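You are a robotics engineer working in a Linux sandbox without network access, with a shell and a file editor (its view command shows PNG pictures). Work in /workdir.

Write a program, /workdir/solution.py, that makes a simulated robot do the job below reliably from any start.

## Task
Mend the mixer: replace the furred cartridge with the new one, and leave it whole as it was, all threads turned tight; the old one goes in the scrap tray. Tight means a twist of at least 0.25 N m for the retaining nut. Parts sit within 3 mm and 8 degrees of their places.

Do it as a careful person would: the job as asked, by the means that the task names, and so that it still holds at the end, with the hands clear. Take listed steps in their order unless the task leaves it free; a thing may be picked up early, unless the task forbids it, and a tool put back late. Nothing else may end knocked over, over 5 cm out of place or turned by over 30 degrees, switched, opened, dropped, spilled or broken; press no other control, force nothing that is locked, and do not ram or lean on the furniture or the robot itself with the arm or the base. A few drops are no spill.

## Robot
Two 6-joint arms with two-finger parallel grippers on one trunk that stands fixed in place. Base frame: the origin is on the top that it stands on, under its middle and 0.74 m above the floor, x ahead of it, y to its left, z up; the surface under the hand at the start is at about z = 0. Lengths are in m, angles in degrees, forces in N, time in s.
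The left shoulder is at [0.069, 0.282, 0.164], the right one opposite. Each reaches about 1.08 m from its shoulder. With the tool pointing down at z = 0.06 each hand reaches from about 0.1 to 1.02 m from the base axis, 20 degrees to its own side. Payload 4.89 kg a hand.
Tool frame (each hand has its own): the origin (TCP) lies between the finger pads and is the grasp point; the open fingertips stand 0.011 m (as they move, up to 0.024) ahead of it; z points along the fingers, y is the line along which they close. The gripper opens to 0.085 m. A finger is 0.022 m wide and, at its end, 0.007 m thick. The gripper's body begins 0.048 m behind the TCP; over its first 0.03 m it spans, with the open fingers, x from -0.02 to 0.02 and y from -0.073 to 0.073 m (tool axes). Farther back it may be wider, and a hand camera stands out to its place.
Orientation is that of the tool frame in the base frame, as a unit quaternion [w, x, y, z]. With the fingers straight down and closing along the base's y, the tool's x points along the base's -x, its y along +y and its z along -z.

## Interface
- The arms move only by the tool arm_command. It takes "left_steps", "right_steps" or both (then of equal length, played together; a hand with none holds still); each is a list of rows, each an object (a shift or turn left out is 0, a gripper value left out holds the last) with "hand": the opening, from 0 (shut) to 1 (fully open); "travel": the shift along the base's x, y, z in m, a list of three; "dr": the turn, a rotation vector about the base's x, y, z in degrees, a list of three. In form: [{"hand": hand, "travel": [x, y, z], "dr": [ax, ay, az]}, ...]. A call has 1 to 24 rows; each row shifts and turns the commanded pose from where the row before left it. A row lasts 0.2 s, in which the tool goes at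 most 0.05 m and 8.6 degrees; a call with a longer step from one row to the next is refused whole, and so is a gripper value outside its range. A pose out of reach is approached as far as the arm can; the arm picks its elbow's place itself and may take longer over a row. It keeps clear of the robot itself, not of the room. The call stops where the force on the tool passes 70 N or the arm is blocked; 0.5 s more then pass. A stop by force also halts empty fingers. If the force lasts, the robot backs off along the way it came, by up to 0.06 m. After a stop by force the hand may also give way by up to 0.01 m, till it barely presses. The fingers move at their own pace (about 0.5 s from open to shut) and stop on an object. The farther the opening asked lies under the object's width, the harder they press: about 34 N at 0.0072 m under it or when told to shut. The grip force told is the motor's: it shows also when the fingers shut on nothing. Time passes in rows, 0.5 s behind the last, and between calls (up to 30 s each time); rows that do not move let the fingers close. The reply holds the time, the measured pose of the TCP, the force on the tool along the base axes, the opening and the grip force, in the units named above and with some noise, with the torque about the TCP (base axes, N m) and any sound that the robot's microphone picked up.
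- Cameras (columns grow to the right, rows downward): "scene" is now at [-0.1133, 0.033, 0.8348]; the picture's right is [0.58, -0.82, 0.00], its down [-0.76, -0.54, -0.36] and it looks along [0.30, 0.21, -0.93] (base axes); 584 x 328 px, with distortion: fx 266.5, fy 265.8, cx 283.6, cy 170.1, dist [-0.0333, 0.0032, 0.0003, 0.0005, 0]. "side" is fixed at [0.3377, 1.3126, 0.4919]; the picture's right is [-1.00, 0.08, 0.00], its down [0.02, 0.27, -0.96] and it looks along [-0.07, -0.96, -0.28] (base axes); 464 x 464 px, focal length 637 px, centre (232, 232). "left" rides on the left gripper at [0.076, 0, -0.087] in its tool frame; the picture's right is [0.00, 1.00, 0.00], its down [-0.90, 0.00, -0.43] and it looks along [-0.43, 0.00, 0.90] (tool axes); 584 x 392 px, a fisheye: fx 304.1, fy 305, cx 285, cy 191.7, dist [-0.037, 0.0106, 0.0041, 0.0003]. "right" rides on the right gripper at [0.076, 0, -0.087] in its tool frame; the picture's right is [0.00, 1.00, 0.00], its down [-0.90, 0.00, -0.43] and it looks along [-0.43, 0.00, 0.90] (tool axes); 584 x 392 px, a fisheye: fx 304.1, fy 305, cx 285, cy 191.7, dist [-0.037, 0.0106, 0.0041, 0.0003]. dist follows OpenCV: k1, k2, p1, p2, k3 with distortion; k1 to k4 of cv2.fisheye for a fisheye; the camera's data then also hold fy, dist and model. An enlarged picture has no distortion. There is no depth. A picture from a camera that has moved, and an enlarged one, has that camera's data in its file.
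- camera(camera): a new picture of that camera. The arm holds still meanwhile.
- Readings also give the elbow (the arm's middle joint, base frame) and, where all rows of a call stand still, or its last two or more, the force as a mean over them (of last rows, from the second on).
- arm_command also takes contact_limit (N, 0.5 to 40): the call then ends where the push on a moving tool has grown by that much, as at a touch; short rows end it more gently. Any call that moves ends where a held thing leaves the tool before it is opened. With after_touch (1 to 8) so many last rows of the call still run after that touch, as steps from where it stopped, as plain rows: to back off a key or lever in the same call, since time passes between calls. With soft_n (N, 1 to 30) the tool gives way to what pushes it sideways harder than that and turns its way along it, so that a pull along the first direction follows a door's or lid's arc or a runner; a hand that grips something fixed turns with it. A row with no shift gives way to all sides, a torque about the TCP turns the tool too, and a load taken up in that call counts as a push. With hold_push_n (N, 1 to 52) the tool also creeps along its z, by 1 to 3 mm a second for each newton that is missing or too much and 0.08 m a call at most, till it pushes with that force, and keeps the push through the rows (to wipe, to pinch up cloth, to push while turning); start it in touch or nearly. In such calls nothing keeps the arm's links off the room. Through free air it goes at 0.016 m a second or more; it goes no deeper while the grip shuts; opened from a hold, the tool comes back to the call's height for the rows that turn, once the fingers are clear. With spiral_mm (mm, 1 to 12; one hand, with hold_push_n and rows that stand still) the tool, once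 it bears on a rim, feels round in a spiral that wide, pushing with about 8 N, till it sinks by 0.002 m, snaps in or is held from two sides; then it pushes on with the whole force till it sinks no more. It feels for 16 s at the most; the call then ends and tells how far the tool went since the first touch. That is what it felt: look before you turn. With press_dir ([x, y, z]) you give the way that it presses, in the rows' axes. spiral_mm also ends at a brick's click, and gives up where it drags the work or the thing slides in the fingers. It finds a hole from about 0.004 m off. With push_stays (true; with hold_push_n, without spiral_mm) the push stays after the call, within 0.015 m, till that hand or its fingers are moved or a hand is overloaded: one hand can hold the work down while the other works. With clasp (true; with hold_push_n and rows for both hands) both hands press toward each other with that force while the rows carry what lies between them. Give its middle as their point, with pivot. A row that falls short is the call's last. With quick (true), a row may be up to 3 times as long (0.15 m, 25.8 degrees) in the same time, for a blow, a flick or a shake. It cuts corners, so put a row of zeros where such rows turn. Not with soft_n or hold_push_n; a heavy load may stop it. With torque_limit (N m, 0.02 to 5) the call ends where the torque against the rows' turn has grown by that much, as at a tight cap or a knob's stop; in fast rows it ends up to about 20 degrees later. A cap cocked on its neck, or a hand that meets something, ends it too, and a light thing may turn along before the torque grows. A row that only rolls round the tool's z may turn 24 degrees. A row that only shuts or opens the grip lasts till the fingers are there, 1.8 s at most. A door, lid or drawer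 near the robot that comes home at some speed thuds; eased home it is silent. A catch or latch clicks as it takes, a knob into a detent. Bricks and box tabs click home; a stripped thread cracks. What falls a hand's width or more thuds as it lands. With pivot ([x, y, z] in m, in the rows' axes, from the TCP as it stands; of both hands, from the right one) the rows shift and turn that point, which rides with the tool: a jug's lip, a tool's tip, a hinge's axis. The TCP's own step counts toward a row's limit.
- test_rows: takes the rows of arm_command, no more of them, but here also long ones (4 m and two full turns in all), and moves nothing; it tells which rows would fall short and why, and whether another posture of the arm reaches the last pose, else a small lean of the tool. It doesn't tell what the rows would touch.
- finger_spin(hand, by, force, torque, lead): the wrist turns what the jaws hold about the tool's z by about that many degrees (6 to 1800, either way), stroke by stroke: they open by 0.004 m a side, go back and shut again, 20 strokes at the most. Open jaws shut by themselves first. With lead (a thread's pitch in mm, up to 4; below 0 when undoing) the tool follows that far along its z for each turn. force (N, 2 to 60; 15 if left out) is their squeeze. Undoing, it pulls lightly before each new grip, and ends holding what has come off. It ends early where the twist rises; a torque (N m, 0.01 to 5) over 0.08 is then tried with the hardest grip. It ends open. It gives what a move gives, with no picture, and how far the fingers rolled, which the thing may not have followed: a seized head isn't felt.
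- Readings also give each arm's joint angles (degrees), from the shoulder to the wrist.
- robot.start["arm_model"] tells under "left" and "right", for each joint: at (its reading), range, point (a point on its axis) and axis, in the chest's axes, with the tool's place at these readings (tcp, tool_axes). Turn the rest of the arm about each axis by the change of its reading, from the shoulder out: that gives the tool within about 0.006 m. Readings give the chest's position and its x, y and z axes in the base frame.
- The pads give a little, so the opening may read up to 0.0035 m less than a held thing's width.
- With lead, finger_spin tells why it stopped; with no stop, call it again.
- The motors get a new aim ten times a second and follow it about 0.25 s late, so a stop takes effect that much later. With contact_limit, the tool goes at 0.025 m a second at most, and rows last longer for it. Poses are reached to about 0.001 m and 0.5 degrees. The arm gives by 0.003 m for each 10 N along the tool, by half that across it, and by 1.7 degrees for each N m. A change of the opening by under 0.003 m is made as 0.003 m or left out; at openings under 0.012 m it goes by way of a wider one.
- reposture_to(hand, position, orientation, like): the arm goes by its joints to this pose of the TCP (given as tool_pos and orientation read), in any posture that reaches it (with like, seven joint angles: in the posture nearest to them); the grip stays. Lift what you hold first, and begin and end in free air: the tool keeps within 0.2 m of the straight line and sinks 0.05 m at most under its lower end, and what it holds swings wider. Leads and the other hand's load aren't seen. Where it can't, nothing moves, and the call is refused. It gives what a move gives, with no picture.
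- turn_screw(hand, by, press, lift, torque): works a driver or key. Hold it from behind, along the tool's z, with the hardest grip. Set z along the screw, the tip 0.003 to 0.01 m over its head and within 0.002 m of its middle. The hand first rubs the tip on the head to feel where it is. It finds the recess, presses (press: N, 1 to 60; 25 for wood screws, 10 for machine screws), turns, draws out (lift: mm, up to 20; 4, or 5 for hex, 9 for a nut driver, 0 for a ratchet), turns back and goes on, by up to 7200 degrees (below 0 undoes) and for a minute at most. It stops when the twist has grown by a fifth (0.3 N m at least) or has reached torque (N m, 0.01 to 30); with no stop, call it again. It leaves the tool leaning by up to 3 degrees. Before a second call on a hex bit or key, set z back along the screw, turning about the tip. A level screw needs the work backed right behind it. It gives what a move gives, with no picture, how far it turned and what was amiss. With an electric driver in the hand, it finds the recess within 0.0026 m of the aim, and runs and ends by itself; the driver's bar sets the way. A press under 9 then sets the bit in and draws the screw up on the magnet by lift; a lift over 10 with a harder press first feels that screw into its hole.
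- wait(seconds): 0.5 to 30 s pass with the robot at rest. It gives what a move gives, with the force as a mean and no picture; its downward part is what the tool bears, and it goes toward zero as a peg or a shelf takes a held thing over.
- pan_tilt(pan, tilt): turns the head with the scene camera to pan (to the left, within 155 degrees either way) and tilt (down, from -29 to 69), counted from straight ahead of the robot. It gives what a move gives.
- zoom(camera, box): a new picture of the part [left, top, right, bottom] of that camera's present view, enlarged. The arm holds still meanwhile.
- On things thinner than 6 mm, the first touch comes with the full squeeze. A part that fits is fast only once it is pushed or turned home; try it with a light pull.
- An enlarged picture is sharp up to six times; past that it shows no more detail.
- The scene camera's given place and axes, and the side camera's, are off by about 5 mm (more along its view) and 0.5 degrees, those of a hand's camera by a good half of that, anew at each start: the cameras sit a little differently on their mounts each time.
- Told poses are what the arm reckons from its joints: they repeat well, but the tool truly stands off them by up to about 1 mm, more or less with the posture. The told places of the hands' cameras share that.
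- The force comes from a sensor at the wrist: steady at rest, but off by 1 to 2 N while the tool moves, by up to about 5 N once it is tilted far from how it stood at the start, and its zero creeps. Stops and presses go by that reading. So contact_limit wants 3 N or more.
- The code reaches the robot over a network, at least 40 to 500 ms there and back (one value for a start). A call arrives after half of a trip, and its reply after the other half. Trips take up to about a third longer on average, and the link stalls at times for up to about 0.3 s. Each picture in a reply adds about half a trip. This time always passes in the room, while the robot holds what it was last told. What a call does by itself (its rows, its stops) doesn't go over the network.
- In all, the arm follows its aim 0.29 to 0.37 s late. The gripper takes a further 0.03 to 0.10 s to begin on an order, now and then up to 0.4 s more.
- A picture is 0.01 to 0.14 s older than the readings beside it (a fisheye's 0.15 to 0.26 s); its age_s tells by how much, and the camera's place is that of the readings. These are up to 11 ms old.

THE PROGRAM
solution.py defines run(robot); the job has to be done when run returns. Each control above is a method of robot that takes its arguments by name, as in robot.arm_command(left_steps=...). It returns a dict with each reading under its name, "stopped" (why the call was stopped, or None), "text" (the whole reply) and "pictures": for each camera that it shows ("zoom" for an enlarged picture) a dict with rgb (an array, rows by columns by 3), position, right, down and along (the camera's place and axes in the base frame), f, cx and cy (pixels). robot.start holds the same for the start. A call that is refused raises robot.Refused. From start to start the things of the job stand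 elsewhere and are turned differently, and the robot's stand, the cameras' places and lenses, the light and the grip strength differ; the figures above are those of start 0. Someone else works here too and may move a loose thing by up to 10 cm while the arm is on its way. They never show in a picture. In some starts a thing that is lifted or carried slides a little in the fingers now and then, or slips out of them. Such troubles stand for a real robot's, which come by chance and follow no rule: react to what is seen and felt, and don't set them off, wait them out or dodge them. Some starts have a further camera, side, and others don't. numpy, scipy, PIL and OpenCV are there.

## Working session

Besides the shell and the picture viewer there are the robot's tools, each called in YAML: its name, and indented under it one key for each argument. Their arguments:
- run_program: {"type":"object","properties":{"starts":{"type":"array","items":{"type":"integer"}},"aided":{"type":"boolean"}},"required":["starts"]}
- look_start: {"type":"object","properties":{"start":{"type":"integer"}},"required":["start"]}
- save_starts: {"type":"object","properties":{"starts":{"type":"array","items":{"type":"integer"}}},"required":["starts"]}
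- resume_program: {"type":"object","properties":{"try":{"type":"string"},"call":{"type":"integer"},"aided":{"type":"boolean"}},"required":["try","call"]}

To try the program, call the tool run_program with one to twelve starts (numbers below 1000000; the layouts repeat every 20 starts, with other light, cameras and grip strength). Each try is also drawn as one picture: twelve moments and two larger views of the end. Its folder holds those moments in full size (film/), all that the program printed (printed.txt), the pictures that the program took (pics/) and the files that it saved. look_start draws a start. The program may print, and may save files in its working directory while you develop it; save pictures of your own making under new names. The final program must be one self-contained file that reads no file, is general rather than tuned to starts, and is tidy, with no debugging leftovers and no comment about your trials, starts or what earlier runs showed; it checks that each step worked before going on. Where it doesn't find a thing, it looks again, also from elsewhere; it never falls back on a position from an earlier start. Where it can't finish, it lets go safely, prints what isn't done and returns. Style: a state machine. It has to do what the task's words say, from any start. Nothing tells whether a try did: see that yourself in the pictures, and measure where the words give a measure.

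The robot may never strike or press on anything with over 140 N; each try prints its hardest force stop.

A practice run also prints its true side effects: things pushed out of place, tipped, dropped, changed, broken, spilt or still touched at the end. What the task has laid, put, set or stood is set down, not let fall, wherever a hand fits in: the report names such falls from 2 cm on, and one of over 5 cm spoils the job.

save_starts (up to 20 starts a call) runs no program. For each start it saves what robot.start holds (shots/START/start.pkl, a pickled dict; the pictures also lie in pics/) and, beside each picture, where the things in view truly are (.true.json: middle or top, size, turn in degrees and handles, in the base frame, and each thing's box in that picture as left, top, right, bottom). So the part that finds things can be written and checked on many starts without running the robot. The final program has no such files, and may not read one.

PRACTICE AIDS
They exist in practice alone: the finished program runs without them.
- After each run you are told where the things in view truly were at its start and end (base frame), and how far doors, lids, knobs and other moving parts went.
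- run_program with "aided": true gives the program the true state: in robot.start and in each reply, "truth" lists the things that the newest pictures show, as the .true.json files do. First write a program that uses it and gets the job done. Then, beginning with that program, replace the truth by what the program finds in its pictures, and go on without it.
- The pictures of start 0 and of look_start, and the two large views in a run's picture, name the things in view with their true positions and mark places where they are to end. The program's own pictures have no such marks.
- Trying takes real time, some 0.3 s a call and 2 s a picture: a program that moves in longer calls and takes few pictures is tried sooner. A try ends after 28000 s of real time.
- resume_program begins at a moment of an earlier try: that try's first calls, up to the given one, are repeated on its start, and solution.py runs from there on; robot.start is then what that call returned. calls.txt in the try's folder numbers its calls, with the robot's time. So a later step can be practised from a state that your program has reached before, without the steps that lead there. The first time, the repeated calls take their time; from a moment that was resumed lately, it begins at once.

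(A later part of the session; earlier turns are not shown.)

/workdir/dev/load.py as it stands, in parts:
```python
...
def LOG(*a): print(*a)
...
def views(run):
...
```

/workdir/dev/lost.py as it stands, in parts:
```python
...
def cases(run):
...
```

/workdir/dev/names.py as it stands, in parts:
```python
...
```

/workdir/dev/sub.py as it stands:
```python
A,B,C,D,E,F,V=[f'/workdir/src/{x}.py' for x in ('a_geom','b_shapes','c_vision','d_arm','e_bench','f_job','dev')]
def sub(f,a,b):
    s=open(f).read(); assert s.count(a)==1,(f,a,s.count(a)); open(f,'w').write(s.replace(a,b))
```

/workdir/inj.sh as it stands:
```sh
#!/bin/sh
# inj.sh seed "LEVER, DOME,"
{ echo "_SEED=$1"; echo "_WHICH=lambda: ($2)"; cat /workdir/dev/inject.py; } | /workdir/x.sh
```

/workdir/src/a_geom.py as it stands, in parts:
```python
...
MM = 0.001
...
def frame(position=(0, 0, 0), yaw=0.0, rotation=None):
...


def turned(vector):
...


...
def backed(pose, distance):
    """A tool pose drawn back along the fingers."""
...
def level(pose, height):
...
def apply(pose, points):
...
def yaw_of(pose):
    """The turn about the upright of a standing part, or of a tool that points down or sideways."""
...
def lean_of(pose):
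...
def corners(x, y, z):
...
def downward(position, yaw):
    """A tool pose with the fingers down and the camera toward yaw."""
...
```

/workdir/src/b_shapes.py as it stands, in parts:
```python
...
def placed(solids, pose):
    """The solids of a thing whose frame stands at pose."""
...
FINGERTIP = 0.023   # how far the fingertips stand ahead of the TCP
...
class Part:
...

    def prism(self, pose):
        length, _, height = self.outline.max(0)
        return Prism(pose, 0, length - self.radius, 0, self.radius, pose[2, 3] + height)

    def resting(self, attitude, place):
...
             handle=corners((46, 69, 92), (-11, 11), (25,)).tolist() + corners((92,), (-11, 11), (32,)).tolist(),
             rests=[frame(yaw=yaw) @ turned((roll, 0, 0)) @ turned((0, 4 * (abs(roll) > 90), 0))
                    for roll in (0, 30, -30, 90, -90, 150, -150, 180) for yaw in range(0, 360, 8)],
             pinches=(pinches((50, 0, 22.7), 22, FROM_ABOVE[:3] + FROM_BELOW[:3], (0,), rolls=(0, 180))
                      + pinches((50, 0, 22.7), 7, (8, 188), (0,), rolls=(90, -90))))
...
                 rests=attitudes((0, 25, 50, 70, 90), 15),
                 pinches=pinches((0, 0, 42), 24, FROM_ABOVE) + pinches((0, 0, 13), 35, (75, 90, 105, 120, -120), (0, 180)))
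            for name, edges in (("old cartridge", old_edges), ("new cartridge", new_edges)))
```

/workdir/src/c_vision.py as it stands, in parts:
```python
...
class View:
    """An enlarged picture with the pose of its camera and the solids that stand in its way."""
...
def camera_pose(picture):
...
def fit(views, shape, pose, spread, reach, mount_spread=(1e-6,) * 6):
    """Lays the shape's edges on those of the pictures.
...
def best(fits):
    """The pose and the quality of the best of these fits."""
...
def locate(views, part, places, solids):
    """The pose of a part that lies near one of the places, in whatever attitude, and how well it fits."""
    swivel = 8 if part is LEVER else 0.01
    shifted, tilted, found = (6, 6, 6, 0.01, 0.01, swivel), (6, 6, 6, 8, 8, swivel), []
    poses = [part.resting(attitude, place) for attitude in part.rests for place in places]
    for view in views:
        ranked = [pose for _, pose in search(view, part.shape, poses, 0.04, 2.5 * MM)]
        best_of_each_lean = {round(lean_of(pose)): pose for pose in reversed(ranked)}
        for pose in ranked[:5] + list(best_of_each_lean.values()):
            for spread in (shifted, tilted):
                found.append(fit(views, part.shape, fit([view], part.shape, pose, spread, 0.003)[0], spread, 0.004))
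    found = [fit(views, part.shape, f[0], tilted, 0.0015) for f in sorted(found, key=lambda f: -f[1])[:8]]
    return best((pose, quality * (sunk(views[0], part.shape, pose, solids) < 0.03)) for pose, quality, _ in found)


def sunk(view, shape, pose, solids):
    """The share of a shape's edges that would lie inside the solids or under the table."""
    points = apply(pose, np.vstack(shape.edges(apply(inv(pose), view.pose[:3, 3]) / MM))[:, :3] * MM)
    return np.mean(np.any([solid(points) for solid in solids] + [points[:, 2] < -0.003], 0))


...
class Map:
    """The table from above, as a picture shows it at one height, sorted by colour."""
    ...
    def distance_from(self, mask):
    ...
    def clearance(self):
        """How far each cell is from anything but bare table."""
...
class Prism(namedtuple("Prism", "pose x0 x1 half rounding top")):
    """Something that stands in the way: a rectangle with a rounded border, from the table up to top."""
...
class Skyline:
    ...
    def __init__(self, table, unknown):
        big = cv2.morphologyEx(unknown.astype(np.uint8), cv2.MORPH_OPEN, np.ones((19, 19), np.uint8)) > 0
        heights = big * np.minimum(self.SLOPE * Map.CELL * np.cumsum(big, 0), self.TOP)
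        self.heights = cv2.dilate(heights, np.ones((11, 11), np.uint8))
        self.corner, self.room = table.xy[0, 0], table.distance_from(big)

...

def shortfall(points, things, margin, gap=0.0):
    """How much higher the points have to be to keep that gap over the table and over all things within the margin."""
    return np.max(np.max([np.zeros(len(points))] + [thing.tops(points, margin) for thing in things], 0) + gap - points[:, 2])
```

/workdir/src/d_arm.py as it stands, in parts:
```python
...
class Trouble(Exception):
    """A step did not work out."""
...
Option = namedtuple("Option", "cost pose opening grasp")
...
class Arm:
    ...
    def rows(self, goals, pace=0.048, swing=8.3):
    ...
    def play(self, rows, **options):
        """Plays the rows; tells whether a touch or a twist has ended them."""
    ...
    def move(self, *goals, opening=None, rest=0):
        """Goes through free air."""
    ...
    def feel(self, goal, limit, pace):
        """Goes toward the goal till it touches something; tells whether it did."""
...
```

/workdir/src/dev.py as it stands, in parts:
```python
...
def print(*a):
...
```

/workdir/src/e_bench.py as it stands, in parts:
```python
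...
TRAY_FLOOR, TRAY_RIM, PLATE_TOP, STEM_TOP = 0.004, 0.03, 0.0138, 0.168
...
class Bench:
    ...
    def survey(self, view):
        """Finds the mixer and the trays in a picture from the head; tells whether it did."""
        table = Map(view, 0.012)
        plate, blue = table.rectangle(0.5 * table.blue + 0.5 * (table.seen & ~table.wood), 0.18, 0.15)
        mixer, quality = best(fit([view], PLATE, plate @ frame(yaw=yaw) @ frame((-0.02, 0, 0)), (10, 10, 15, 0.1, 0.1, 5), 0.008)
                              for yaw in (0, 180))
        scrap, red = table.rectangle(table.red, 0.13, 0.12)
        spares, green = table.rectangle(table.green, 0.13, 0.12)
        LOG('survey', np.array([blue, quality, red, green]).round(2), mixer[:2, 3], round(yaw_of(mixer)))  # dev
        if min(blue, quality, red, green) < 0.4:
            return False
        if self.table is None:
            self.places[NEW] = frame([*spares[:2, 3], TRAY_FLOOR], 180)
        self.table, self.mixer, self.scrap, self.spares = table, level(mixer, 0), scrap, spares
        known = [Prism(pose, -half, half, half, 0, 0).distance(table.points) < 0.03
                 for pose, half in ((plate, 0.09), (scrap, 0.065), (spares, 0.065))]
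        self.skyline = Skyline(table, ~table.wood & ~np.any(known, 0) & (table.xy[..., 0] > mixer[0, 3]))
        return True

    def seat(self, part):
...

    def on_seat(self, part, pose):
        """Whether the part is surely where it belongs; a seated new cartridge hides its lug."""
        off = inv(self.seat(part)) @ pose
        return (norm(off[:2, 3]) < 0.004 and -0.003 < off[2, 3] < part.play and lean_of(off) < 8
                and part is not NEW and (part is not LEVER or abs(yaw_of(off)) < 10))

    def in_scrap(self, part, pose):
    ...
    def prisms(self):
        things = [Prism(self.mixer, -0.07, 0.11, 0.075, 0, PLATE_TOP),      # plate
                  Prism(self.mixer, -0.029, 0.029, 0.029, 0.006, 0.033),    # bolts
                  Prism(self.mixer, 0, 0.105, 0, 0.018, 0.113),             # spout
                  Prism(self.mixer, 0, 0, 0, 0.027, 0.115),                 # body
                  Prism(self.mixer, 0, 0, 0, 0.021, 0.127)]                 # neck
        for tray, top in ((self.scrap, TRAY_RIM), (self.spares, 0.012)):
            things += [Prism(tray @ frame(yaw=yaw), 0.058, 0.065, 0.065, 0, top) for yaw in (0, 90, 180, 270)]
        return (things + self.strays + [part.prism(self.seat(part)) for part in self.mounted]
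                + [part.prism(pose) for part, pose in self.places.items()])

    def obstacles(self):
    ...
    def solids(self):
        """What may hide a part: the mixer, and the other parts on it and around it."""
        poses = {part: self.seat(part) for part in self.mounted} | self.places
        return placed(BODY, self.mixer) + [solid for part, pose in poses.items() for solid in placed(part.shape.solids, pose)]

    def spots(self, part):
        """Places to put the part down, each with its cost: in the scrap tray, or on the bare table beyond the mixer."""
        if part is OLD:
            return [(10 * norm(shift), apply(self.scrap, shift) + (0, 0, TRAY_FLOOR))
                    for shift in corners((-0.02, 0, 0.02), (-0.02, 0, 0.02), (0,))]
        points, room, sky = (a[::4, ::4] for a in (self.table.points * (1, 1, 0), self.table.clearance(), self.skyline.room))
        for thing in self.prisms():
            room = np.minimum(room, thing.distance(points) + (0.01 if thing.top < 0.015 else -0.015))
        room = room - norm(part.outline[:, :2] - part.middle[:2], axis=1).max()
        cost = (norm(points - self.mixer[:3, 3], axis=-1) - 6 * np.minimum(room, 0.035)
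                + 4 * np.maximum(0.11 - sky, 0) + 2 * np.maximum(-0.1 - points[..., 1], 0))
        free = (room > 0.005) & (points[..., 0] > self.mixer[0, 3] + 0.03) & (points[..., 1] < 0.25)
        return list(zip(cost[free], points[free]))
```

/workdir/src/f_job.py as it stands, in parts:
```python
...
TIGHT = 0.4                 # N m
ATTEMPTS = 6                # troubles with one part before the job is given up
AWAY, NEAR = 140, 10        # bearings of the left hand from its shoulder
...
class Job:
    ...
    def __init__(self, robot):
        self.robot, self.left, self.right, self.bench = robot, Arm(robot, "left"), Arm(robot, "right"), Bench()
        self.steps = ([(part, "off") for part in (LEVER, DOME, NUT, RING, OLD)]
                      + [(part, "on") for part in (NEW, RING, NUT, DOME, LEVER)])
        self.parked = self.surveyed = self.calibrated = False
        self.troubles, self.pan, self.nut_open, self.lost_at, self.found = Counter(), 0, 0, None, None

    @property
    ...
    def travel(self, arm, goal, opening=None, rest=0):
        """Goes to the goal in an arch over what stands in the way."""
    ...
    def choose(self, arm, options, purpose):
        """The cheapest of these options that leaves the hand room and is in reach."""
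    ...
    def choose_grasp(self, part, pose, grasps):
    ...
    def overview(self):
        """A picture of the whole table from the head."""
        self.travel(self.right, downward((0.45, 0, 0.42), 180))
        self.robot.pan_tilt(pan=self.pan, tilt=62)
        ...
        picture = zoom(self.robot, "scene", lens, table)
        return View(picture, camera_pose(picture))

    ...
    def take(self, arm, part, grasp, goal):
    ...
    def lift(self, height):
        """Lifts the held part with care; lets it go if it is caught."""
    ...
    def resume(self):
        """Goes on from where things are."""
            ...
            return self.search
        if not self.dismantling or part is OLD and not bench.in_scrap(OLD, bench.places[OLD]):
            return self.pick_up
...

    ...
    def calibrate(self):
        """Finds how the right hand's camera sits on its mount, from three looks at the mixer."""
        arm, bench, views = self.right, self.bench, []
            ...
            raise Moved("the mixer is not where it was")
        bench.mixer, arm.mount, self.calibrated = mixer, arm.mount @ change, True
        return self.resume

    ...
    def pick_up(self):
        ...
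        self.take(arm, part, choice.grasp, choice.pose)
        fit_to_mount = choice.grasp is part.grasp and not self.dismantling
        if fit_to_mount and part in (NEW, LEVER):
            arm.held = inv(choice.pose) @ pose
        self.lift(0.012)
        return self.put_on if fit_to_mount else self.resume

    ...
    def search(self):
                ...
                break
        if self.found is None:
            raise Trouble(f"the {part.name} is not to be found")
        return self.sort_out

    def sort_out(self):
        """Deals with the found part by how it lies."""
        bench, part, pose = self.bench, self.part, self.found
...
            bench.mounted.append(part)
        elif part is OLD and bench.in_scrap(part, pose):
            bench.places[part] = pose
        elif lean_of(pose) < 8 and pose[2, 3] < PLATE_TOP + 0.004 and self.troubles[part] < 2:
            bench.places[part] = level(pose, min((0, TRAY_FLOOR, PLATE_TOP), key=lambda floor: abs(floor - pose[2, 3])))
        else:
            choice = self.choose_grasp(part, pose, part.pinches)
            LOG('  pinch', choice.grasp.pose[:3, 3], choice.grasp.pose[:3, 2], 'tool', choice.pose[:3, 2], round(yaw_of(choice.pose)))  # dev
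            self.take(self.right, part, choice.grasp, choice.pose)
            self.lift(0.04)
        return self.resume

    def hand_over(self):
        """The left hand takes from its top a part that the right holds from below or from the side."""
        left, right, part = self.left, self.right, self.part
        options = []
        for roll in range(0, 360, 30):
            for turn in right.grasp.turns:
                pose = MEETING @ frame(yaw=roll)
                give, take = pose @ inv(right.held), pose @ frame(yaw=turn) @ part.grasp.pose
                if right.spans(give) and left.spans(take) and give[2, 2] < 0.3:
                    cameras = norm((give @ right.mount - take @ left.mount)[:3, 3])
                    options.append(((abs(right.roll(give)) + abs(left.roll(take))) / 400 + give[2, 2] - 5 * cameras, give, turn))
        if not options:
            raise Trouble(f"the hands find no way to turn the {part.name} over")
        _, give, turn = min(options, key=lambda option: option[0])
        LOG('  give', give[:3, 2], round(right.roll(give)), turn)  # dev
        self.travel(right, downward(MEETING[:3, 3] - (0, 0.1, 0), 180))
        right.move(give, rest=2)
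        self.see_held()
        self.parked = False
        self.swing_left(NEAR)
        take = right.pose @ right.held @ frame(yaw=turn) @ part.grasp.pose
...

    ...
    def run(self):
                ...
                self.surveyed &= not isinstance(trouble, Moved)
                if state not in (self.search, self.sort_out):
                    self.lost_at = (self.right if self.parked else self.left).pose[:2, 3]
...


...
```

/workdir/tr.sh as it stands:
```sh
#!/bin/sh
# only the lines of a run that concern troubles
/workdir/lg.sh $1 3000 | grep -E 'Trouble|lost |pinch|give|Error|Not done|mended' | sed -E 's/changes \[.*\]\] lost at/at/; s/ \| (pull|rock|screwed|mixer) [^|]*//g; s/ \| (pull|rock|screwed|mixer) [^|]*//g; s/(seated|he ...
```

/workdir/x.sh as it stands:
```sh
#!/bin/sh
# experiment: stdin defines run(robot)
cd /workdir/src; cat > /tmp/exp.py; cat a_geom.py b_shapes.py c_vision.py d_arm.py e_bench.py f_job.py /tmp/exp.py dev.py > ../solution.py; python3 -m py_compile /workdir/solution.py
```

View /workdir/v/a.png

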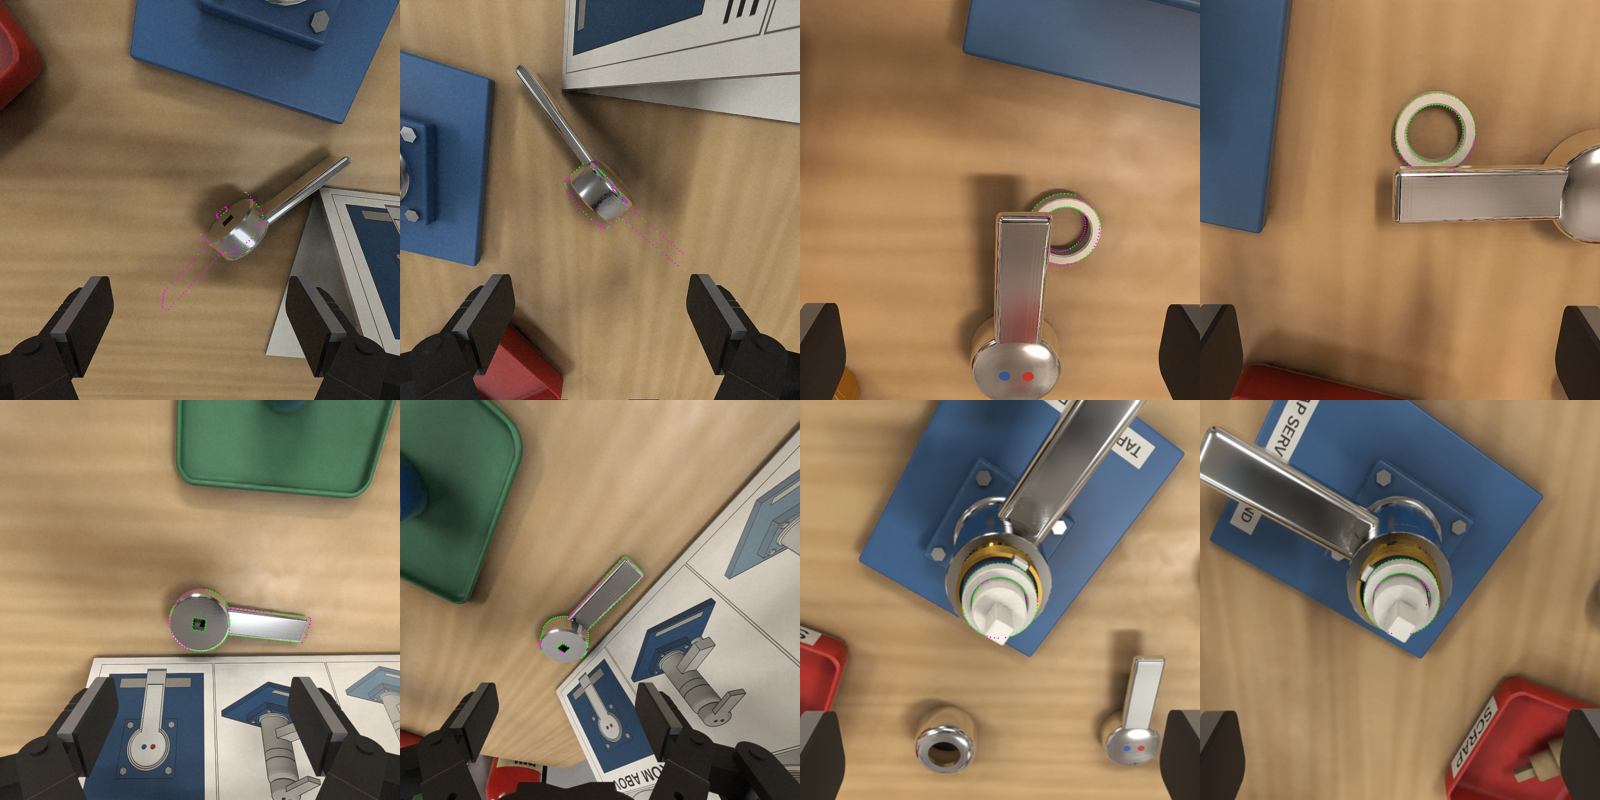

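```bash
cd /workdir/dev && python3 - <<'EOF'
from sub import *
# prisms of parts
sub(B,'''    def prism(self, pose):
        length, _, height = self.outline.max(0)
        return Prism(pose, 0, length - self.radius, 0, self.radius, pose[2, 3] + height)
''','''    def prisms(self, pose):
        flat, top = level(pose, 0), apply(pose, self.outline)[:, 2].max()
        return [Prism(flat, 0, 0, 0, self.radius, top), Prism(flat, 0, self.outline[:, 0].max(), 0.011, 0, top)][:1 + (self is LEVER)]
''')
sub(E,'''        return (things + self.strays + [part.prism(self.seat(part)) for part in self.mounted]
                + [part.prism(pose) for part, pose in self.places.items()])
''','''        return things + self.strays + [prism for part, pose in self.poses() for prism in part.prisms(pose)]
''')
sub(E,'''        poses = {part: self.seat(part) for part in self.mounted} | self.places
        return placed(BODY, self.mixer) + [solid for part, pose in poses.items() for solid in placed(part.shape.solids, pose)]
''','''        return placed(BODY, self.mixer) + [solid for part, pose in self.poses() for solid in placed(part.shape.solids, pose)]

    def way_out(self, point):
        """The level shift that takes a part at that point farthest from what stands around it."""
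        things = [self.skyline] + [thing for thing in self.prisms() if thing.top > point[2] - 0.008]
        ways = np.array([0.05 * frame(yaw=yaw)[:3, 0] for yaw in range(0, 360, 20)])
        room = sum(np.min([thing.distance(point + share * ways) for thing in things], 0) for share in (0.3, 0.6, 1))
        return ways[np.argmax(room)]
''')
sub(E,'''    def on_seat(''','''    def poses(self):
        return [(part, self.seat(part)) for part in self.mounted] + list(self.places.items())

    def on_seat(''')
sub(E,'''        points, room, sky = (a[::4, ::4] for a in (self.table.points * (1, 1, 0), self.table.clearance(), self.skyline.room))
''','''        points, room = self.table.points[::4, ::4] * (1, 1, 0), self.table.clearance()[::4, ::4]
''')
sub(E,"4 * np.maximum(0.11 - sky, 0)","4 * np.maximum(0.12 - self.skyline.distance(points), 0)")
sub(E,"- 6 * np.minimum(room, 0.035)","- 6 * np.minimum(room, 0.03) - 2 * np.minimum(room, 0.06)")
s=open(C).read(); i=s.index("        heights = big * np"); j=s.index("def shortfall(")
s=s[:i]+'''        self.heights = big * np.minimum(self.SLOPE * Map.CELL * np.cumsum(big, 0), self.TOP)
        self.corner, self.room = table.xy[0, 0], table.distance_from(big)

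    def cells(self, points):
        cells = np.rint((points[..., :2] - self.corner) / Map.CELL).astype(int)
        return tuple(np.moveaxis(np.clip(cells, 0, np.array(self.room.shape) - 1), -1, 0))

    def distance(self, points):
        return self.room[self.cells(points)]

    def tops(self, points, margin):
        around = corners((-margin, 0, margin), (-margin, 0, margin), (0,))
        return self.heights[self.cells(points + around[:, None])].max(0)


'''+s[j:]
open(C,'w').write(s)
sub(C,'''    found = [fit(views, part.shape, f[0], tilted, 0.0015) for f in sorted(found, key=lambda f: -f[1])[:8]]
    return best((pose, quality * (sunk(views[0], part.shape, pose, solids) < 0.03)) for pose, quality, _ in found)
''','''    found += [fit(views, part.shape, f[0], tilted, 0.0015) for f in sorted(found, key=lambda f: -f[1])[:8]]
    return best((pose, quality + 0.05 * (abs(pose[2, 2]) > 0.9999) - sunk(views[0], part.shape, pose, solids))
                for pose, quality, _ in found)
''')
sub(C,'''    """The share of a shape's edges that would lie inside the solids or under the table."""
    points = apply(pose, np.vstack(shape.edges(apply(inv(pose), view.pose[:3, 3]) / MM))[:, :3] * MM)
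    return np.mean(np.any([solid(points) for solid in solids] + [points[:, 2] < -0.003], 0))
''','''    """Whether a shape at that pose would reach well into the solids or the table."""
    points = apply(pose, np.vstack(shape.edges(apply(inv(pose), view.pose[:3, 3]) / MM))[:, :3] * MM)
    around = points + corners((-MM, MM), (-MM, MM), (0,))[:, None]
    return np.mean(np.any([solid(around).all(0) for solid in solids] + [points[:, 2] < -0.003], 0)) > 0.03
''')
# head correction
sub(F,"return View(picture, camera_pose(picture))","return View(picture, self.head_error @ camera_pose(picture))")
sub(F,"        self.troubles, self.pan, self.nut_open, self.lost_at, self.found = Counter(), 0, 0, None, None\n","        self.pan, self.head_error = 0, np.eye(4)\n        self.troubles, self.nut_open, self.lost_at, self.found = Counter(), 0, None, None\n")
sub(F,'''        """Finds how the right hand's camera sits on its mount, from three looks at the mixer."""''','''        """Finds how the cameras of the right hand and the head sit on their mounts, from three looks at the mixer."""''')
sub(F,"        bench.mixer, arm.mount, self.calibrated = mixer, arm.mount @ change, True\n","        arm.mount, self.head_error = arm.mount @ change, frame((mixer - bench.mixer)[:3, 3])\n        self.calibrated, self.surveyed = True, False\n")
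sub(E,"        if self.table is None:\n            self.places[NEW]","        if not self.places:\n            self.places[NEW]")
sub(F,"        if not self.dismantling or part is OLD and not bench.in_scrap(OLD, bench.places[OLD]):","        if not self.dismantling:")
sub(F,"fit_to_mount = choice.grasp is part.grasp and not self.dismantling\n        if fit_to_mount and part in (NEW, LEVER):","upright = choice.grasp is part.grasp\n        if upright and part in (NEW, LEVER):")
sub(F,"return self.put_on if fit_to_mount else self.resume","return self.put_on if upright else self.resume")
s=open(F).read(); i=s.index("        if self.found is None:"); j=s.index("    def hand_over(")
s=s[:i]+'''        if self.found is None:
            raise Trouble(f"the {part.name} is not to be found")
        self.lost_at = apply(self.found, part.middle)[:2]
        return self.retrieve

    def retrieve(self):
        """Deals with the found part by how it lies."""
        bench, part, pose = self.bench, self.part, self.found
        if bench.on_seat(part, pose):
            bench.mounted.append(part)
        elif part is OLD and bench.in_scrap(part, pose) and self.troubles[part] > 2:
            bench.places[part] = pose
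        elif part is not OLD and lean_of(pose) < 8 and pose[2, 3] < PLATE_TOP + 0.004 and self.troubles[part] < 2:
            bench.places[part] = level(pose, min((0, TRAY_FLOOR, PLATE_TOP), key=lambda floor: abs(floor - pose[2, 3])))
        else:
            try:
                choice = self.choose_grasp(part, pose, part.pinches)
            except Cramped:
                return self.drag
            LOG('  pinch', choice.grasp.pose[:3, 3], choice.grasp.pose[:3, 2], 'tool', choice.pose[:3, 2], round(yaw_of(choice.pose)))  # dev
            self.take(self.right, part, choice.grasp, choice.pose)
            self.lift(0.04)
        return self.resume

    def drag(self):
        """Draws a part that the fingers cannot get round into the open, with the fingertips on it."""
        arm, part, opening = self.right, self.part, 0.013
        middle = apply(self.found, (0, 0, min(part.height / 2, 0.015)))
        top = np.r_[middle[:2], apply(self.found, part.box)[:, 2].max()]
        goal = self.choose(arm, [Option(abs(pitch) / 30 + abs(yaw - 180) / 400,
                                        frame(top, yaw) @ turned((0, pitch, 0)) @ downward((0, 0, FINGERTIP), 0), opening, None)
                                 for yaw in range(0, 360, 15) for pitch in (0, 15, -15, 30, -30)], f"get at the {part.name}").pose
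        way = self.bench.way_out(middle)
        LOG('  drag', top, way, goal[:3, 2], round(yaw_of(goal)))  # dev
        self.travel(arm, backed(goal, 0.02), opening)
        if arm.feel(backed(goal, -0.035), 4, 0.003):
            arm.play(arm.rows([frame(way) @ arm.pose], 0.005), hold_push_n=5)
        arm.move(backed(arm.pose, 0.06))
        self.lost_at = middle[:2] + way[:2]
        raise Trouble(f"the {part.name} lay too close to something to be taken")

'''+s[j:]
open(F,'w').write(s)
sub(F,"if state not in (self.search, self.sort_out):","if state not in (self.search, self.retrieve, self.drag):")
sub(F,"ATTEMPTS = 6 ","ATTEMPTS = 8 ")
EOF
sed -i 's/pinch|give/pinch|drag|give/' ../tr.sh
cat > t.py <<'E'
from lost import *
def one(a):
    run,name,pos=a; o=[]
    for V,part,m,B,t,there in [c for c in cases(run) if c[1].name==name and c[5]==pos and (pos or c[2]['floors'][0]>.05)][:2]:
        p,q=locate(V,part,[np.r_[m['place'],f] for f in m['floors']],B.solids()); o.append(f'{q:.2f} l{lean_of(p):.0f} z{p[2,3]*1000:.0f}')
    return a,o
from multiprocessing import Pool
for r in Pool(2).imap(one,[('031_start2','ring',True),('031_start6','ring',True),('031_start2','ring',False)]+[(r,n,False) for r in ('030_start4','030_start9') for n in ('ring','nut','dome')]): print(r)
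E
OMP_NUM_THREADS=1 OPENBLAS_NUM_THREADS=1 python3 t.py; cd ..; ./inj.sh 0 "LEVER, DOME, NUT, RING, OLD, NEW"; python3 dev/names.py
```

```text
(('031_start2', 'ring', True), ['0.70 l10 z1', '0.71 l9 z1'])
(('031_start6', 'ring', True), ['0.86 l3 z130', '0.85 l3 z129'])
(('031_start2', 'ring', False), ['0.45 l0 z130'])
(('030_start4', 'ring', False), ['0.39 l17 z146', '0.52 l36 z139'])
(('030_start4', 'nut', False), ['0.27 l25 z125'])
(('030_start4', 'dome', False), ['0.43 l36 z118'])
(('030_start9', 'ring', False), ['0.43 l31 z153', '0.66 l9 z128'])
(('030_start9', 'nut', False), ['0.47 l10 z114'])
(('030_start9', 'dome', False), ['0.36 l19 z117'])
undefined set()
unused {'INJECT'}
```

```bash
cd /workdir && ls && wc -l src/*.py && cat b.sh final.sh inj.sh lg.sh tr.sh x.sh
```

```text
__pycache__
b.sh
crop.py
dev
final.sh
inj.sh
lg.sh
lib.py
mk.sh
mont.py
pics
rs.sh
runs
shots
solution.py
src
src_ctx3
start0
tr.sh
v
x.sh
   83 src/a_geom.py
  237 src/b_shapes.py
  270 src/c_vision.py
  206 src/d_arm.py
   57 src/dev.py
   88 src/e_bench.py
  605 src/f_job.py
 1546 total
#!/bin/sh
cd /workdir/src; cat a_geom.py b_shapes.py c_vision.py d_arm.py e_bench.py f_job.py dev.py > ../solution.py; cd /tmp; python3 -m pyflakes /workdir/solution.py 2>/dev/null; python3 -m py_compile /workdir/solution.py
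#!/bin/sh
# the deliverable: no dev lines
cd /workdir/src; cat a_geom.py b_shapes.py c_vision.py d_arm.py e_bench.py f_job.py | grep -v '# dev$' > ../solution.py; python3 -m py_compile /workdir/solution.py
#!/bin/sh
# inj.sh seed "LEVER, DOME,"
{ echo "_SEED=$1"; echo "_WHICH=lambda: ($2)"; cat /workdir/dev/inject.py; } | /workdir/x.sh
#!/bin/sh
# compact log of a run: lg.sh run [pattern]
grep '^#' /workdir/runs/$1/trace.txt | grep -v '^#   mixer 1.0' | sed 's/^# *//; s/  */ /g; s/\[ /[/g; s/ \]/]/g' | awk '/^==/{printf "\n"} {printf "%s | ", $0} END{print ""}' | cut -c1-${2:-600}
#!/bin/sh
# only the lines of a run that concern troubles
/workdir/lg.sh $1 3000 | grep -E 'Trouble|lost |pinch|drag|give|Error|Not done|mended' | sed -E 's/changes \[.*\]\] lost at/at/; s/ \| (pull|rock|screwed|mixer) [^|]*//g; s/ \| (pull|rock|screwed|mixer) [^|]*//g; s/(seated|held|loose) ([0-9.]+) [^|]*/\1 \2 /g; s/ call [0-9]+//' | cut -c1-${2:-420}
#!/bin/sh
# experiment: stdin defines run(robot)
cd /workdir/src; cat > /tmp/exp.py; cat a_geom.py b_shapes.py c_vision.py d_arm.py e_bench.py f_job.py /tmp/exp.py dev.py > ../solution.py; python3 -m py_compile /workdir/solution.py
```

```bash
cd /workdir && cat src/a_geom.py src/b_shapes.py
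```

```text
"""Replaces the cartridge of a basin mixer.

Poses are 4 x 4 matrices in the base frame.  A part's own frame stands in the middle of its
underside, z up and x toward its nose (spout, lug or handle).  Lengths are in m, angles in degrees.
"""
from collections import Counter, namedtuple
from contextlib import suppress
from itertools import islice

import cv2
import numpy as np
from numpy.linalg import inv, norm
from scipy.spatial.transform import Rotation

MM = 0.001


# ----------------------------------------------------------------------------- poses

def frame(position=(0, 0, 0), yaw=0.0, rotation=None):
    pose = np.eye(4)
    pose[:3, :3] = Rotation.from_euler("z", yaw, degrees=True).as_matrix() if rotation is None else rotation
    pose[:3, 3] = position
    return pose


def turned(vector):
    return frame(rotation=Rotation.from_rotvec(vector, degrees=True).as_matrix())


def nudge(x):
    """The pose change made of a shift in mm and a rotation vector."""
    return frame(np.asarray(x[:3]) * MM) @ turned(x[3:6])


def raised(pose, height):
    return frame((0, 0, height)) @ pose


def backed(pose, distance):
    """A tool pose drawn back along the fingers."""
    return pose @ frame((0, 0, -distance))


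def level(pose, height):
    return frame([*pose[:2, 3], height], yaw_of(pose))


def apply(pose, points):
    return np.asarray(points) @ pose[:3, :3].T + pose[:3, 3]


def yaw_of(pose):
    """The turn about the upright of a standing part, or of a tool that points down or sideways."""
    up = 1 if pose[2, 2] > 0.5 else -1
    return np.degrees(np.arctan2(pose[1, 0] - up * pose[0, 1], pose[0, 0] + up * pose[1, 1]))


def lean_of(pose):
    return np.degrees(np.arccos(np.clip(pose[2, 2], -1, 1)))


def wrapped(angle):
    return (angle + 180) % 360 - 180


def rotation_between(a, b):
    return Rotation.from_matrix(b[:3, :3] @ a[:3, :3].T).as_rotvec(degrees=True)


def corners(x, y, z):
    return np.array([(a, b, c) for a in x for b in y for c in z])


def grown(points, margin):
    return points + margin * np.sign(points - points.mean(0)) * (1, 1, 0)


def downward(position, yaw):
    """A tool pose with the fingers down and the camera toward yaw."""
    return frame(position, yaw) @ np.diag([1.0, -1.0, -1.0, 1.0])


# ----------------------------------------------------------------------------- shapes
# An edge is a list of rows: point, outward direction, tangent, and the tint that its inner side
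# has more of than its outer side (ANY where every change of colour will do).

ANY, BLUE, RED, PALE, NOT_GREEN = (0, 0, 0), (-0.7, 0, 0.7), (0.8, -0.4, -0.4), (0.9, 0, -0.3), (0, -0.7, 0.7)


def edge(points, outward, tangents, tint):
    return np.hstack([np.broadcast_to(np.asarray(a, float), (len(points), 3))
                      for a in (points, outward, tangents, tint)])


def circle(radius, z, tint=ANY, centre=(0, 0), count=60):
    angle = (np.arange(count) + 0.5) / count * 2 * np.pi
    radial = np.stack([np.cos(angle), np.sin(angle), 0 * angle], 1)
    return edge(radial * radius + [*centre, z], radial, np.cross([0, 0, 1], radial), tint)


def line(a, b, outward, tint=ANY, count=12):
    a, b = np.array(a, float), np.array(b, float)
    return edge(a + np.outer((np.arange(count) + 0.5) / count, b - a), outward, (b - a) / norm(b - a), tint)


def rectangle(x0, x1, half, z, tint=ANY, count=12):
    return np.vstack([line((x0, s * half, z), (x1, s * half, z), (0, s, 0), tint, count) for s in (-1, 1)]
                     + [line((x, -half, z), (x, half, z), (s, 0, 0), tint, count) for x, s in ((x0, -1), (x1, 1))])


def facing(rows, eye, sign=1):
    """The edges whose outer side faces the eye, or with sign -1 faces away from it."""
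    return rows[sign * np.sum((eye - rows[:, :3]) * rows[:, 3:6], 1) > 0]


def rim(radius, z, up, eye):
    """The outline of a cylinder's upper end, or with up -1 of its lower end."""
    return facing(circle(radius, z), eye, -up * np.sign(eye[2] - z))


def shoulder(radius, top, bend, eye):
    """The outline of a cylinder's rounded upper edge."""
    rows = circle(radius - bend, top - bend)
    aside, above = np.sum((eye - rows[:, :3]) * rows[:, 3:6], 1), eye[2] - rows[:, 2]
    slope = np.arctan2(above, aside) - np.sign(above) * np.arccos(bend / np.maximum(bend, np.hypot(aside, above)))
    rows[:, 3:6] = rows[:, 3:6] * np.cos(slope)[:, None] + np.outer(np.sin(slope), (0, 0, 1))
    rows[:, :3] += bend * rows[:, 3:6]
    return rows[slope > 0]


def flanks(radius, z0, z1, eye):
    """The outline of a cylinder's sides."""
    aside = np.arccos(radius / max(radius, np.hypot(*eye[:2])))
    count = int((z1 - z0) / 2.5 * np.hypot(*eye[:2]) / norm(eye)) + 1
    outward = [np.array([np.cos(a), np.sin(a), 0]) for a in np.arctan2(eye[1], eye[0]) + np.array([-aside, aside])]
    return np.vstack([line(out * radius + (0, 0, z0), out * radius + (0, 0, z1), out, ANY, count) for out in outward])


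def bar(pose, half, eye):
    """The outline of a box."""
    arms, rows = pose[:3, :3].T * np.array(half)[:, None], []
    for along, one, other in (arms, arms[[1, 2, 0]], arms[[2, 0, 1]]):
        for a, b in ((one, other), (one, -other), (-one, other), (-one, -other)):
            at = pose[:3, 3] + a + b
            if (a @ (eye - at) > 0) != (b @ (eye - at) > 0):
                rows.append(line(at - along, at + along, a / norm(a) + b / norm(b), ANY, int(norm(along) / 1.8) + 1))
    return np.vstack(rows)


def tube(radius, z0, z1, bore=-1.0):
    def inside(p):
        r = np.hypot(p[..., 0], p[..., 1])
        return (p[..., 2] > z0) & (p[..., 2] < z1) & (r < radius) & (r > bore)
    return inside


def block(x0, x1, y0, y1, z0, z1):
    return lambda p: np.all((p > (x0, y0, z0)) & (p < (x1, y1, z1)), axis=-1)


def placed(solids, pose):
    """The solids of a thing whose frame stands at pose."""
    back = inv(pose)
    return [lambda p, solid=solid: solid(apply(back, p)) for solid in solids]


def hidden(points, eye, solids):
    """Which of the points the solids hide from the eye."""
    way = eye - points
    reach = norm(way, axis=1, keepdims=True)
    steps = np.concatenate([np.arange(1.2, 20, 1.0), np.arange(20, 300, 3.0)]) * MM
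    rays = points[:, None] + np.minimum(steps / reach, 0.85)[..., None] * way[:, None]
    return np.any([solid(rays).any(1) for solid in solids] + [np.zeros(len(points), bool)], axis=0)


class Shape:
    """What a thing looks like: its edges as seen from an eye, and the solids that hide them (in mm)."""

    def __init__(self, edges, solids):
        self.edges = edges
        self.solids = [lambda p, solid=solid: solid(p / MM) for solid in solids]

    def visible(self, view, pose, whole=False):
        """The edges that the picture can show; with whole, all that the thing itself does not hide."""
        eye = apply(inv(pose), view.pose[:3, 3])
        edges = np.vstack(self.edges(eye / MM)) * np.repeat([MM, 1, 1, 1], 3)
        edges = edges[~hidden(edges[:, :3], eye, self.solids)]
        if whole:
            return edges
        points = apply(pose, edges[:, :3])
        return edges[~hidden(points, view.pose[:3, 3], view.blinds) & view.shows(view.pixels(points))]


def plate_edges(eye):
    return ([rectangle(-69.7, 109.7, 74.7, 13.8, BLUE, 30), rectangle(86, 102.2, 55.3, 13.8, PALE, 14)]
            + [circle(4.6, 32.3, PALE, (x, y), 12) for x in (-29, 29) for y in (-29, 29)])


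def dots(z):
    return [circle(2.95, z, BLUE, (0, 6), 20), circle(2.95, z, RED, (0, -6), 20)]


def lever_edges(eye):
    return [shoulder(23.95, 24.2, 6.2, eye), rim(23.95, 2, -1, eye), flanks(23.95, 2, 17, eye),
            bar(HANDLE, (36.3, 10.9, 3.1), eye), *dots(25.1), rectangle(-4.9, 4.9, 4.9, 0, count=4)]


def dome_edges(eye):
    from_below = [circle(26.25, -0.7), circle(24.65, -0.7), circle(13.5, 29.6)]
    from_above = [facing(circle(26.45, 0.1), eye), circle(13.5, 33.6)]
    return [shoulder(26.45, 36, 12.5, eye), flanks(26.45, 2, 20, eye), *(from_below if eye[2] < 0 else from_above)]


def nut_edges(eye):
    mouth = [circle(21, 0)] if eye[2] < 0 else []
    return [rim(23.4, 22.4, 1, eye), rim(23.4, 0.65, -1, eye), flanks(23.4, 2, 21, eye), circle(13.05, 22.65, count=48), *mouth]


def ring_edges(eye):
    return [rim(17.2, 7.95, 1, eye), rim(17.2, 0.95, -1, eye), rim(12.5, 7.1, -1, eye), rim(12.5, 1.35, 1, eye)]


def cartridge_edges(eye):
    return [rim(17.5, 0.5, -1, eye), flanks(17.5, 2, 29, eye), flanks(12, 31, 48, eye), circle(12, 49.4, count=48),
            rectangle(-4.5, 4.5, 4.5, 67.8, count=4)]


def old_edges(eye):
    return [rim(17.5, 30.2, 1, eye), *cartridge_edges(eye)]


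def new_edges(eye):
    return [circle(17.55, 30.2, NOT_GREEN), circle(12, 30.2, PALE, count=48), *cartridge_edges(eye)]


def lugged_edges(eye):
    return [circle(17.55, 30.2, NOT_GREEN), circle(12, 30.2, PALE, count=48), circle(12, 49.4, count=48),
            rectangle(-4.5, 4.5, 4.5, 67.8, count=6), line((19.5, -3, 22.2), (19.5, 3, 22.2), (1, 0, 0), PALE, 8),
            *[line((19, s * 3.87, 23), (19, s * 3.87, 26), (0, s, 0), PALE, 6) for s in (-1, 1)]]


HANDLE = frame((54.5, 0, 23.35)) @ turned((0, -8, 0))
TAP = [tube(32, 30, 45), tube(28, 30, 150), block(0, 122, -18, 18, 70, 112)]
TOP = [tube(25, 150, 175.5), block(15, 96, -16, 16, 160, 188)]
CARTRIDGE = [tube(17.1, 1, 29.6), tube(11.6, 1, 48.6), block(-4.2, 4.2, -4.2, 4.2, 1, 67.2)]
PLATE = Shape(plate_edges, TAP)
WHOLE_MIXER = Shape(lambda eye: plate_edges(eye) + dots(176.3), TAP + TOP)
BODY = Shape(None, [tube(26, 14, 95), tube(26, 14, 113, 19.5), tube(20.5, 100, 126, 19), block(24, 120, -16, 16, 74, 110)]).solids
LUGGED = Shape(lugged_edges, CARTRIDGE)
LEVER_SOLIDS = [tube(23.3, 1.2, 20), *placed([block(-35, 35, -10, 10, -2.3, 2.3)], HANDLE)]


# ----------------------------------------------------------------------------- the parts

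FINGERTIP = 0.023   # how far the fingertips stand ahead of the TCP
LEEWAY = 0.016      # how much wider than a part the fingers open

# The tool's pose in the part's frame, the width between the fingers, how awkward the grasp is, and
# the turns about the part's axis at which the other hand can take the part over.
Grasp = namedtuple("Grasp", "pose width cost turns")


def pinches(point, width, pitches, turns=(), rolls=(0,)):
    """Grasps across a point of a part (in mm), from these directions and to several depths."""
    return [Grasp(frame(np.array(point) * MM) @ turned((roll, 0, 0)) @ turned((0, pitch, 0))
                  @ downward((0, 0, FINGERTIP - depth * MM), 0), width * MM, (8 - depth) / 40, turns)
            for roll in rolls for pitch in pitches for depth in (8, 5, 2, -1)]


def attitudes(leans, step):
    """The ways in which a round part may come to rest."""
    return [frame(yaw=yaw) @ turned((0, lean, 0)) for lean in leans for yaw in range(0, 360, step if lean % 180 else 360)]


class Part:
    """A part of the mixer, given in mm.  Its seat counts from the table, the other heights from its underside.

    grasp is how it is held for fitting; rests are the ways in which it may lie after a slip, and
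    pinches the grasps that take it from there.
    """

    def __init__(self, name, shape, radius, height, seat, width, grip, rests, pinches, squeeze=10, play=3, swivel=0.01, sure=0.65, handle=()):
        self.name, self.shape, self.rests, self.pinches = name, shape, rests, pinches
        self.radius, self.height, self.seat, self.squeeze, self.play = MM * np.array([radius, height, seat, squeeze, play])
        self.swivel, self.sure = swivel, sure
        self.grasp = Grasp(downward((0, 0, grip * MM), 0), width * MM, 0, ())
        self.box = MM * corners((-radius, radius), (-radius, radius), (0, height))
        self.outline = np.vstack([self.box, MM * np.reshape(handle, (-1, 3))])
        self.middle = (self.outline.min(0) + self.outline.max(0)) / 2
        self.extent = np.ptp(self.outline, axis=0).max() / 2

    def prisms(self, pose):
        flat, top = level(pose, 0), apply(pose, self.outline)[:, 2].max()
        return [Prism(flat, 0, 0, 0, self.radius, top), Prism(flat, 0, self.outline[:, 0].max(), 0.011, 0, top)][:1 + (self is LEVER)]

    def resting(self, attitude, place):
        """Its pose in that attitude, with its middle over the place and its lowest point at the place's height."""
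        return frame(np.array(place) - np.r_[apply(attitude, self.middle)[:2], apply(attitude, self.outline)[:, 2].min()]) @ attitude


FROM_ABOVE, FROM_BELOW = (0, 15, -15, 30, -30), (180, 165, 195, 150, 210)
LEVER = Part("lever", Shape(lever_edges, LEVER_SOLIDS), radius=24, height=25, seat=151, width=48, grip=25.6, swivel=3, sure=0.48,
             handle=corners((46, 69, 92), (-11, 11), (25,)).tolist() + corners((92,), (-11, 11), (32,)).tolist(),
             rests=[frame(yaw=yaw) @ turned((roll, 0, 0)) @ turned((0, 4 * (abs(roll) > 90), 0))
                    for roll in (0, 30, -30, 90, -90, 150, -150, 180) for yaw in range(0, 360, 8)],
             pinches=(pinches((50, 0, 22.7), 22, FROM_ABOVE[:3] + FROM_BELOW[:3], (0,), rolls=(0, 180))
                      + pinches((50, 0, 22.7), 7, (8, 188), (0,), rolls=(90, -90))))
DOME = Part("dome", Shape(dome_edges, [tube(25.8, 1, 25, 22)]), radius=26, height=33, seat=115, width=52, grip=28,
            rests=attitudes((0, 25, 45, 155, 180), 30), pinches=pinches((0, 0, 13), 52, FROM_ABOVE + FROM_BELOW, (90, -90)))
NUT = Part("nut", Shape(nut_edges, [tube(22.8, 1, 21.5, 20)]), radius=24, height=22, seat=119, width=47, grip=24, play=6.5,
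           rests=attitudes((0, 25, 45, 155, 180), 30), pinches=pinches((0, 0, 11), 47, FROM_ABOVE + FROM_BELOW, (90, -90)))
RING = Part("ring", Shape(ring_edges, []), radius=17, height=8, seat=129, width=33, grip=24.5, squeeze=5,
            rests=attitudes((0, 25, 45), 30), pinches=pinches((0, 0, 4), 33, FROM_ABOVE))
OLD, NEW = (Part(name, Shape(edges, CARTRIDGE), radius=18, height=68, seat=99, width=24, grip=57, squeeze=5, swivel=3,
                 rests=attitudes((0, 25, 50, 70, 90), 15),
                 pinches=pinches((0, 0, 42), 24, FROM_ABOVE) + pinches((0, 0, 13), 35, (75, 90, 105, 120, -120), (0, 180)))
            for name, edges in (("old cartridge", old_edges), ("new cartridge", new_edges)))
```

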